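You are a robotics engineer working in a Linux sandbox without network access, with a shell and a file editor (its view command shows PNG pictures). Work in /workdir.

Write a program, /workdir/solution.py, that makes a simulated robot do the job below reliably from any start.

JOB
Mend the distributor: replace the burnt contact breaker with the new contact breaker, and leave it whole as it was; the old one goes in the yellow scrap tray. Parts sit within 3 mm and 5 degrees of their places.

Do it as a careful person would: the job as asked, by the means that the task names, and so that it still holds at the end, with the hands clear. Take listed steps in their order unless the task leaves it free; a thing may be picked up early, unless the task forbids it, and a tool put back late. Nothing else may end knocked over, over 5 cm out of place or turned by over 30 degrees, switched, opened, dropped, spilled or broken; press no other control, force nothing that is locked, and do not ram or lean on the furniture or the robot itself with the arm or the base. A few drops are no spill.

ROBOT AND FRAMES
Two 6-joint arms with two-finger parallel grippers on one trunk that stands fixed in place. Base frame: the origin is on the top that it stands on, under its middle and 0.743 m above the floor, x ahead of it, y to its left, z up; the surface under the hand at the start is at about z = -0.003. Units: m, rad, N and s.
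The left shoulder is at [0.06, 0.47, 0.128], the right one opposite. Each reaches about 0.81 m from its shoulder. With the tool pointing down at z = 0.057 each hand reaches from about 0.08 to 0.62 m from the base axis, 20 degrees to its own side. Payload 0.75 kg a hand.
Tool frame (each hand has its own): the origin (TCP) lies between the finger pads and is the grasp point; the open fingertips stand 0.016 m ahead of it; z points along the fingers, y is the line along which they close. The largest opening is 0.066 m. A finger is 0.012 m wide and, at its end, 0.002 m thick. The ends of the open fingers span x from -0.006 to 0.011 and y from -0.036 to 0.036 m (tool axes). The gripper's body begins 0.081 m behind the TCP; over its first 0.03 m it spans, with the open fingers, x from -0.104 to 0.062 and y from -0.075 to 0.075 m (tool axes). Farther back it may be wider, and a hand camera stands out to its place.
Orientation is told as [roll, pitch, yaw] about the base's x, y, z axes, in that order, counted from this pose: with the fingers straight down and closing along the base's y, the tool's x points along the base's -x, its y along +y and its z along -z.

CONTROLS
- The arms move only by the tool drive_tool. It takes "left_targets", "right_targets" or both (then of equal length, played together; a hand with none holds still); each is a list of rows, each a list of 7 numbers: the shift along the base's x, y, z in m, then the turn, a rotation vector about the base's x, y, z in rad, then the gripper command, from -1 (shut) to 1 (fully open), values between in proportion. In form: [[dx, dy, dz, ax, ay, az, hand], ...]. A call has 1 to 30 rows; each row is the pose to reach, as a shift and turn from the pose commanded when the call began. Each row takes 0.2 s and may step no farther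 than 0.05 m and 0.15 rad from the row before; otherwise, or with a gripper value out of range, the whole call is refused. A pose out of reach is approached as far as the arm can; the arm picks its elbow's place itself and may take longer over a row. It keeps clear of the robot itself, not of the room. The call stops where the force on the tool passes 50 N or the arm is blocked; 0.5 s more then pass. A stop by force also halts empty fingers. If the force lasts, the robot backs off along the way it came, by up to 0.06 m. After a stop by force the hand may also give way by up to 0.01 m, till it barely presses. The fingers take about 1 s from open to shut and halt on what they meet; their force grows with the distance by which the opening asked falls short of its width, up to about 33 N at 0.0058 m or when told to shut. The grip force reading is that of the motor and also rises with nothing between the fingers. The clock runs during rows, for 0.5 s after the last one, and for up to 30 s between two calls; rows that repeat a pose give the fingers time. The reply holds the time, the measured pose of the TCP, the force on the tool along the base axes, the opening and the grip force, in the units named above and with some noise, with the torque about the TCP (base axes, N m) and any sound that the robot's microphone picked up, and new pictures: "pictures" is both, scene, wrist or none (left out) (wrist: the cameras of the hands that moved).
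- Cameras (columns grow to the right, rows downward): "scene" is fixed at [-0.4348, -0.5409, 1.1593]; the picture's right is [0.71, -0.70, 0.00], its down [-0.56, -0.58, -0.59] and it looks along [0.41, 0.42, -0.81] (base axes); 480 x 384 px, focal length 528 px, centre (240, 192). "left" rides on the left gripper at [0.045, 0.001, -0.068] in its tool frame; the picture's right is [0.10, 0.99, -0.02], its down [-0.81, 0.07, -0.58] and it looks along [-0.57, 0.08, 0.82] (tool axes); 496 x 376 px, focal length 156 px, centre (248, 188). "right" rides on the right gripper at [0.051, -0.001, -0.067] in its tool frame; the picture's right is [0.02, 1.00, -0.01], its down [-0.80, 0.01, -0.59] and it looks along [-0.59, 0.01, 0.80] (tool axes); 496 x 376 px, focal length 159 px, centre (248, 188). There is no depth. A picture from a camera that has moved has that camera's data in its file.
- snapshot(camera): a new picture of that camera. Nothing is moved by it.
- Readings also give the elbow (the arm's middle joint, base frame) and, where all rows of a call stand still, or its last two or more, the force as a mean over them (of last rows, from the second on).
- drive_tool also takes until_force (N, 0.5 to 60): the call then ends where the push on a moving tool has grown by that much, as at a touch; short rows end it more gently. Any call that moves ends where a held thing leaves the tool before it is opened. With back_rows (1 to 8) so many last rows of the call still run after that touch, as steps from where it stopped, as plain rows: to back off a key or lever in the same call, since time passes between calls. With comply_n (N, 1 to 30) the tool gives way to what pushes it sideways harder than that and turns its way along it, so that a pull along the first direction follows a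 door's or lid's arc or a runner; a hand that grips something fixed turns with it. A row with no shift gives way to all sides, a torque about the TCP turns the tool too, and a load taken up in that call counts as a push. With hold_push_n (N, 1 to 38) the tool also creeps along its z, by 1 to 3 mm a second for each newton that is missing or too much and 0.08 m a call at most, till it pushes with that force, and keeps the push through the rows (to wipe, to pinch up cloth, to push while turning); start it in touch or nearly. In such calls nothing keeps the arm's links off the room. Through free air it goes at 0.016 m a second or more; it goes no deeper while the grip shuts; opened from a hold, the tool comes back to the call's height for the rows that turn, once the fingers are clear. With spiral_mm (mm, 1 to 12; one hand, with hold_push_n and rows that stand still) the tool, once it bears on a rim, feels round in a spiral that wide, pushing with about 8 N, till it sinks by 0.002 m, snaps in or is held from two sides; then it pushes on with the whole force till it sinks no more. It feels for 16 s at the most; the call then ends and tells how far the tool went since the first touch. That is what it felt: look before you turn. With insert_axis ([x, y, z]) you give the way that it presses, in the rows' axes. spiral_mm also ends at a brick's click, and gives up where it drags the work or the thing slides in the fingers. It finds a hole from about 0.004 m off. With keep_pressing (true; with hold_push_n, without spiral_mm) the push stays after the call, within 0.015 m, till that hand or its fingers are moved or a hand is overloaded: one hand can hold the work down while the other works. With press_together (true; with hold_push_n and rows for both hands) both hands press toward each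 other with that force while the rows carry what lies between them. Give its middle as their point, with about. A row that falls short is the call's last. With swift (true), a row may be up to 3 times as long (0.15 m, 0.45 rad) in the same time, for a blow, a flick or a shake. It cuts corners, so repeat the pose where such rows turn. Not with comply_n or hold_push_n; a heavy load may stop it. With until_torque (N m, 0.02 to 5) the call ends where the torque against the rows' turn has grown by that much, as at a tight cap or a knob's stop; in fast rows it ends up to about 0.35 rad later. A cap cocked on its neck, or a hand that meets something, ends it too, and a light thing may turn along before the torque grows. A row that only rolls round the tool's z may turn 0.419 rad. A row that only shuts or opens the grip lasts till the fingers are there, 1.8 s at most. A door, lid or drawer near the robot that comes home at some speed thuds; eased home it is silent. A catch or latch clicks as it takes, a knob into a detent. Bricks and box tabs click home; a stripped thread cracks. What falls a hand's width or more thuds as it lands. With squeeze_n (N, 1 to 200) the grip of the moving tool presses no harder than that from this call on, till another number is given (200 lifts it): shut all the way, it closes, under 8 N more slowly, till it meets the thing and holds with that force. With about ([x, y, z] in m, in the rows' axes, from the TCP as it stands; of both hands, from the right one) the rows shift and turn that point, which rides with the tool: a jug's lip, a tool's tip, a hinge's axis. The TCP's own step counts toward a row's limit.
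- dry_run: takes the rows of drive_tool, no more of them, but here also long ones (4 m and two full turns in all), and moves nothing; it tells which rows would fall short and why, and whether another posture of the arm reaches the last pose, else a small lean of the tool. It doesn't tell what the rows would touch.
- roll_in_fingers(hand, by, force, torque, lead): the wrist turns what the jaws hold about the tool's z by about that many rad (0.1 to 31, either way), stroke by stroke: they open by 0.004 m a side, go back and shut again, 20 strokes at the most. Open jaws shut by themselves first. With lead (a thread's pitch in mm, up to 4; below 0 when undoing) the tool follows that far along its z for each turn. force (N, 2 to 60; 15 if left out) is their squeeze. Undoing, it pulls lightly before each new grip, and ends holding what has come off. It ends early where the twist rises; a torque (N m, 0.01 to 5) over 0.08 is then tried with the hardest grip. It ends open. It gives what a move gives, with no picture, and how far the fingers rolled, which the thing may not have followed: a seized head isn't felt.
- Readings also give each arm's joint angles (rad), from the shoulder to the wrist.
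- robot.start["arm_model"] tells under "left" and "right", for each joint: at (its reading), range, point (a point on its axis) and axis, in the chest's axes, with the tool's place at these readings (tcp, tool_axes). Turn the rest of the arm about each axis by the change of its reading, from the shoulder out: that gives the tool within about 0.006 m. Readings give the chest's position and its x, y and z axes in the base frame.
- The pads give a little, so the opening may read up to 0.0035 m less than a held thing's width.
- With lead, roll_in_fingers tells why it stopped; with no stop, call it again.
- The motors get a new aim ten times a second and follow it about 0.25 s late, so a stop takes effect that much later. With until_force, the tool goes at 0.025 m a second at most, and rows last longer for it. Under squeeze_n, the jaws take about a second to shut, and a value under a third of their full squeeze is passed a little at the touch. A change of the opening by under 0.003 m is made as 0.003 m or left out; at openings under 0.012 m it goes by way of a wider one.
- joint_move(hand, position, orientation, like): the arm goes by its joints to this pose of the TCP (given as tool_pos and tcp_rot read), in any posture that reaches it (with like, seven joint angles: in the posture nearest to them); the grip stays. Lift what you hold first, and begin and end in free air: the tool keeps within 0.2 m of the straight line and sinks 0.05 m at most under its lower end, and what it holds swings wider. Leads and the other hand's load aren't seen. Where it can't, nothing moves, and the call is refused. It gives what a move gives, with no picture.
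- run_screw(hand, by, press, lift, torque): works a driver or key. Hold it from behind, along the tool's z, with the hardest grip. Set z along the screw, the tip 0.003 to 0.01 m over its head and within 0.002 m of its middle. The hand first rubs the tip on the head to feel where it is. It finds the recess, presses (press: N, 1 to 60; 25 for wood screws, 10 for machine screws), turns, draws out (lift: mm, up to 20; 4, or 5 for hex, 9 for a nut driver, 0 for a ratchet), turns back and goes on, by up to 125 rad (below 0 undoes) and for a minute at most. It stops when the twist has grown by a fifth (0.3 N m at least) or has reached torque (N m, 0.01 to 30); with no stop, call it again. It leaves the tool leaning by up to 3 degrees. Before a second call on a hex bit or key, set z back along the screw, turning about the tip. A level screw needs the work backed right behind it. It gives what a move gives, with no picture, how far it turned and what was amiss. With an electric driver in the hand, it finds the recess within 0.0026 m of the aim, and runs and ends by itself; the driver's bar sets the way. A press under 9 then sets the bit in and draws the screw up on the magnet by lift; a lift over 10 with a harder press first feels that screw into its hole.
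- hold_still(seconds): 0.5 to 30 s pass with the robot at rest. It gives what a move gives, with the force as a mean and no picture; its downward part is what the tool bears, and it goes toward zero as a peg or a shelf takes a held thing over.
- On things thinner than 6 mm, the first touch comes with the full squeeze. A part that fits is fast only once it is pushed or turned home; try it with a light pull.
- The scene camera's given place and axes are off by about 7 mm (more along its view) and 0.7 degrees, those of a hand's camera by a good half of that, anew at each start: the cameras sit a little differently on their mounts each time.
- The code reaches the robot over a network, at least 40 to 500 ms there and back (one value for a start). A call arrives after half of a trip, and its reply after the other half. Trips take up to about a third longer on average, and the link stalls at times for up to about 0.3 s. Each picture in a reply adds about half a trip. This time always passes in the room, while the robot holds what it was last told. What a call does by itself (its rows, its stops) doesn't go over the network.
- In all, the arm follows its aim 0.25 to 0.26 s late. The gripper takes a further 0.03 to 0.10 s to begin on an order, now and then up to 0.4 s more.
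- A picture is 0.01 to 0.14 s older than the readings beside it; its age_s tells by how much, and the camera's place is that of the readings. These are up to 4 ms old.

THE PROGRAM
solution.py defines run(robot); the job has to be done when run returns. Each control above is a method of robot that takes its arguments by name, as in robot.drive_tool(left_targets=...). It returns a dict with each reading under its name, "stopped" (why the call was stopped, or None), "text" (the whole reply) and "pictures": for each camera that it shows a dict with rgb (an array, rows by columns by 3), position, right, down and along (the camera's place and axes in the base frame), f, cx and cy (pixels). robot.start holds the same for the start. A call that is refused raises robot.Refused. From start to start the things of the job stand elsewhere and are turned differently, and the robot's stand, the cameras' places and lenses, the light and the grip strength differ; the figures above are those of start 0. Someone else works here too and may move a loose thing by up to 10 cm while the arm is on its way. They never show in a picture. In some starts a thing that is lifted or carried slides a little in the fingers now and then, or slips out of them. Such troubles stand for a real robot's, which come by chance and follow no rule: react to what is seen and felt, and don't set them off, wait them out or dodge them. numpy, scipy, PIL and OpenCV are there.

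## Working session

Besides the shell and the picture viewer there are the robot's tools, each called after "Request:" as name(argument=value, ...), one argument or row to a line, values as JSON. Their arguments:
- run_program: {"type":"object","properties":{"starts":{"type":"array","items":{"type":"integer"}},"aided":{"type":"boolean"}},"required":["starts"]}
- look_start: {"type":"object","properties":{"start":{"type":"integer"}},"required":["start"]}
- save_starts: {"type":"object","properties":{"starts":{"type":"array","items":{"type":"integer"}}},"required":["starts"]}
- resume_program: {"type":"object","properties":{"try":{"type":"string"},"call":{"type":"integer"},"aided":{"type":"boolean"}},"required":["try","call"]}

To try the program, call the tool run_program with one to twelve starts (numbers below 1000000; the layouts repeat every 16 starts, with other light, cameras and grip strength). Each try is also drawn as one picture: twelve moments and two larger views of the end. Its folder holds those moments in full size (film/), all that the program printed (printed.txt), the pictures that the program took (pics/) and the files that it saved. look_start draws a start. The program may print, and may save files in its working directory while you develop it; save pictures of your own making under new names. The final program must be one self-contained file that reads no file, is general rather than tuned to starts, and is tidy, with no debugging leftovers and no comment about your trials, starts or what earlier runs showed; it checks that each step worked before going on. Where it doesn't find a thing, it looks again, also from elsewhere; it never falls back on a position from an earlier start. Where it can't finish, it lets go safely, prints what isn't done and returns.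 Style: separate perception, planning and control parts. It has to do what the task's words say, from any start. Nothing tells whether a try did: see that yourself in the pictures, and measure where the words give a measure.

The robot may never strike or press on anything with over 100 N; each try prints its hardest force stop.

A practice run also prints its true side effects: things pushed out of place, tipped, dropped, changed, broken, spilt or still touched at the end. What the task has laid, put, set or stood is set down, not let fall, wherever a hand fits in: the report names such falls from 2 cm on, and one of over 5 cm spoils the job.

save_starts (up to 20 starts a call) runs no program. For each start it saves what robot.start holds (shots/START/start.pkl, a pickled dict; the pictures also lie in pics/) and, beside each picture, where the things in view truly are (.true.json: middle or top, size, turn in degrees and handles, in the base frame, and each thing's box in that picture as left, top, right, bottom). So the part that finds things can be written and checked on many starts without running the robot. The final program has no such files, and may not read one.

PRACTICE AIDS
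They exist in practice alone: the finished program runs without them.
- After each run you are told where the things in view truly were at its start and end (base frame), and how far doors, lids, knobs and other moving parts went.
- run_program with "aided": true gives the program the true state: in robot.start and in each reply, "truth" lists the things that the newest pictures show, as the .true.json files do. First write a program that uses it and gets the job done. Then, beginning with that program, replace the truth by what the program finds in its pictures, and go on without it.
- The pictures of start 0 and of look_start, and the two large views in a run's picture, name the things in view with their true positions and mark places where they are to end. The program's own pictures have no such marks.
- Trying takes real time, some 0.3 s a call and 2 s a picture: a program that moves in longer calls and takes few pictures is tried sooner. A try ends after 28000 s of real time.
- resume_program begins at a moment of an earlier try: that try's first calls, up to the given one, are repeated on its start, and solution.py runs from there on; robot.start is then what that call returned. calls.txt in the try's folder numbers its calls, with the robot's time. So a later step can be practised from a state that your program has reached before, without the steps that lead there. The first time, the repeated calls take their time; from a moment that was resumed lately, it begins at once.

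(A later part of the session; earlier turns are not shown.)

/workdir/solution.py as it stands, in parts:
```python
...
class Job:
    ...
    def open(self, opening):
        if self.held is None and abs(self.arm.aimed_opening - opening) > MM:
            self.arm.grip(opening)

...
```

```bash
cd /workdir; cmp solution.py runs/046_start412/solution.py && cmp solution.py runs/045_start212/solution.py && echo "same file as in both batches"; grep -n -i "trial\|earlier run\|debug\|todo\|truth\|pickle\|layout\|np\.load\|imread\|imwrite\|[^_.a-z]open(" solution.py; grep -n "print(" solution.py; wc -l solution.py; python -c "import ast;ast.parse(open('solution.py').read());print('parses')"
```

```text
same file as in both batches
2051:    def open(self, opening):
1965:            print(f"survey: {failure}; looking again")
1998:                print(f"{part.name}: {setback}; trying again")
2332:        print("The distributor is mended.")
2334:        print(f"Stopped: {failure}. Not done: {', '.join(name for name, _ in steps)}.")
2338:        print(f"The hands are not clear: {failure}.")
2338 solution.py
parses
```

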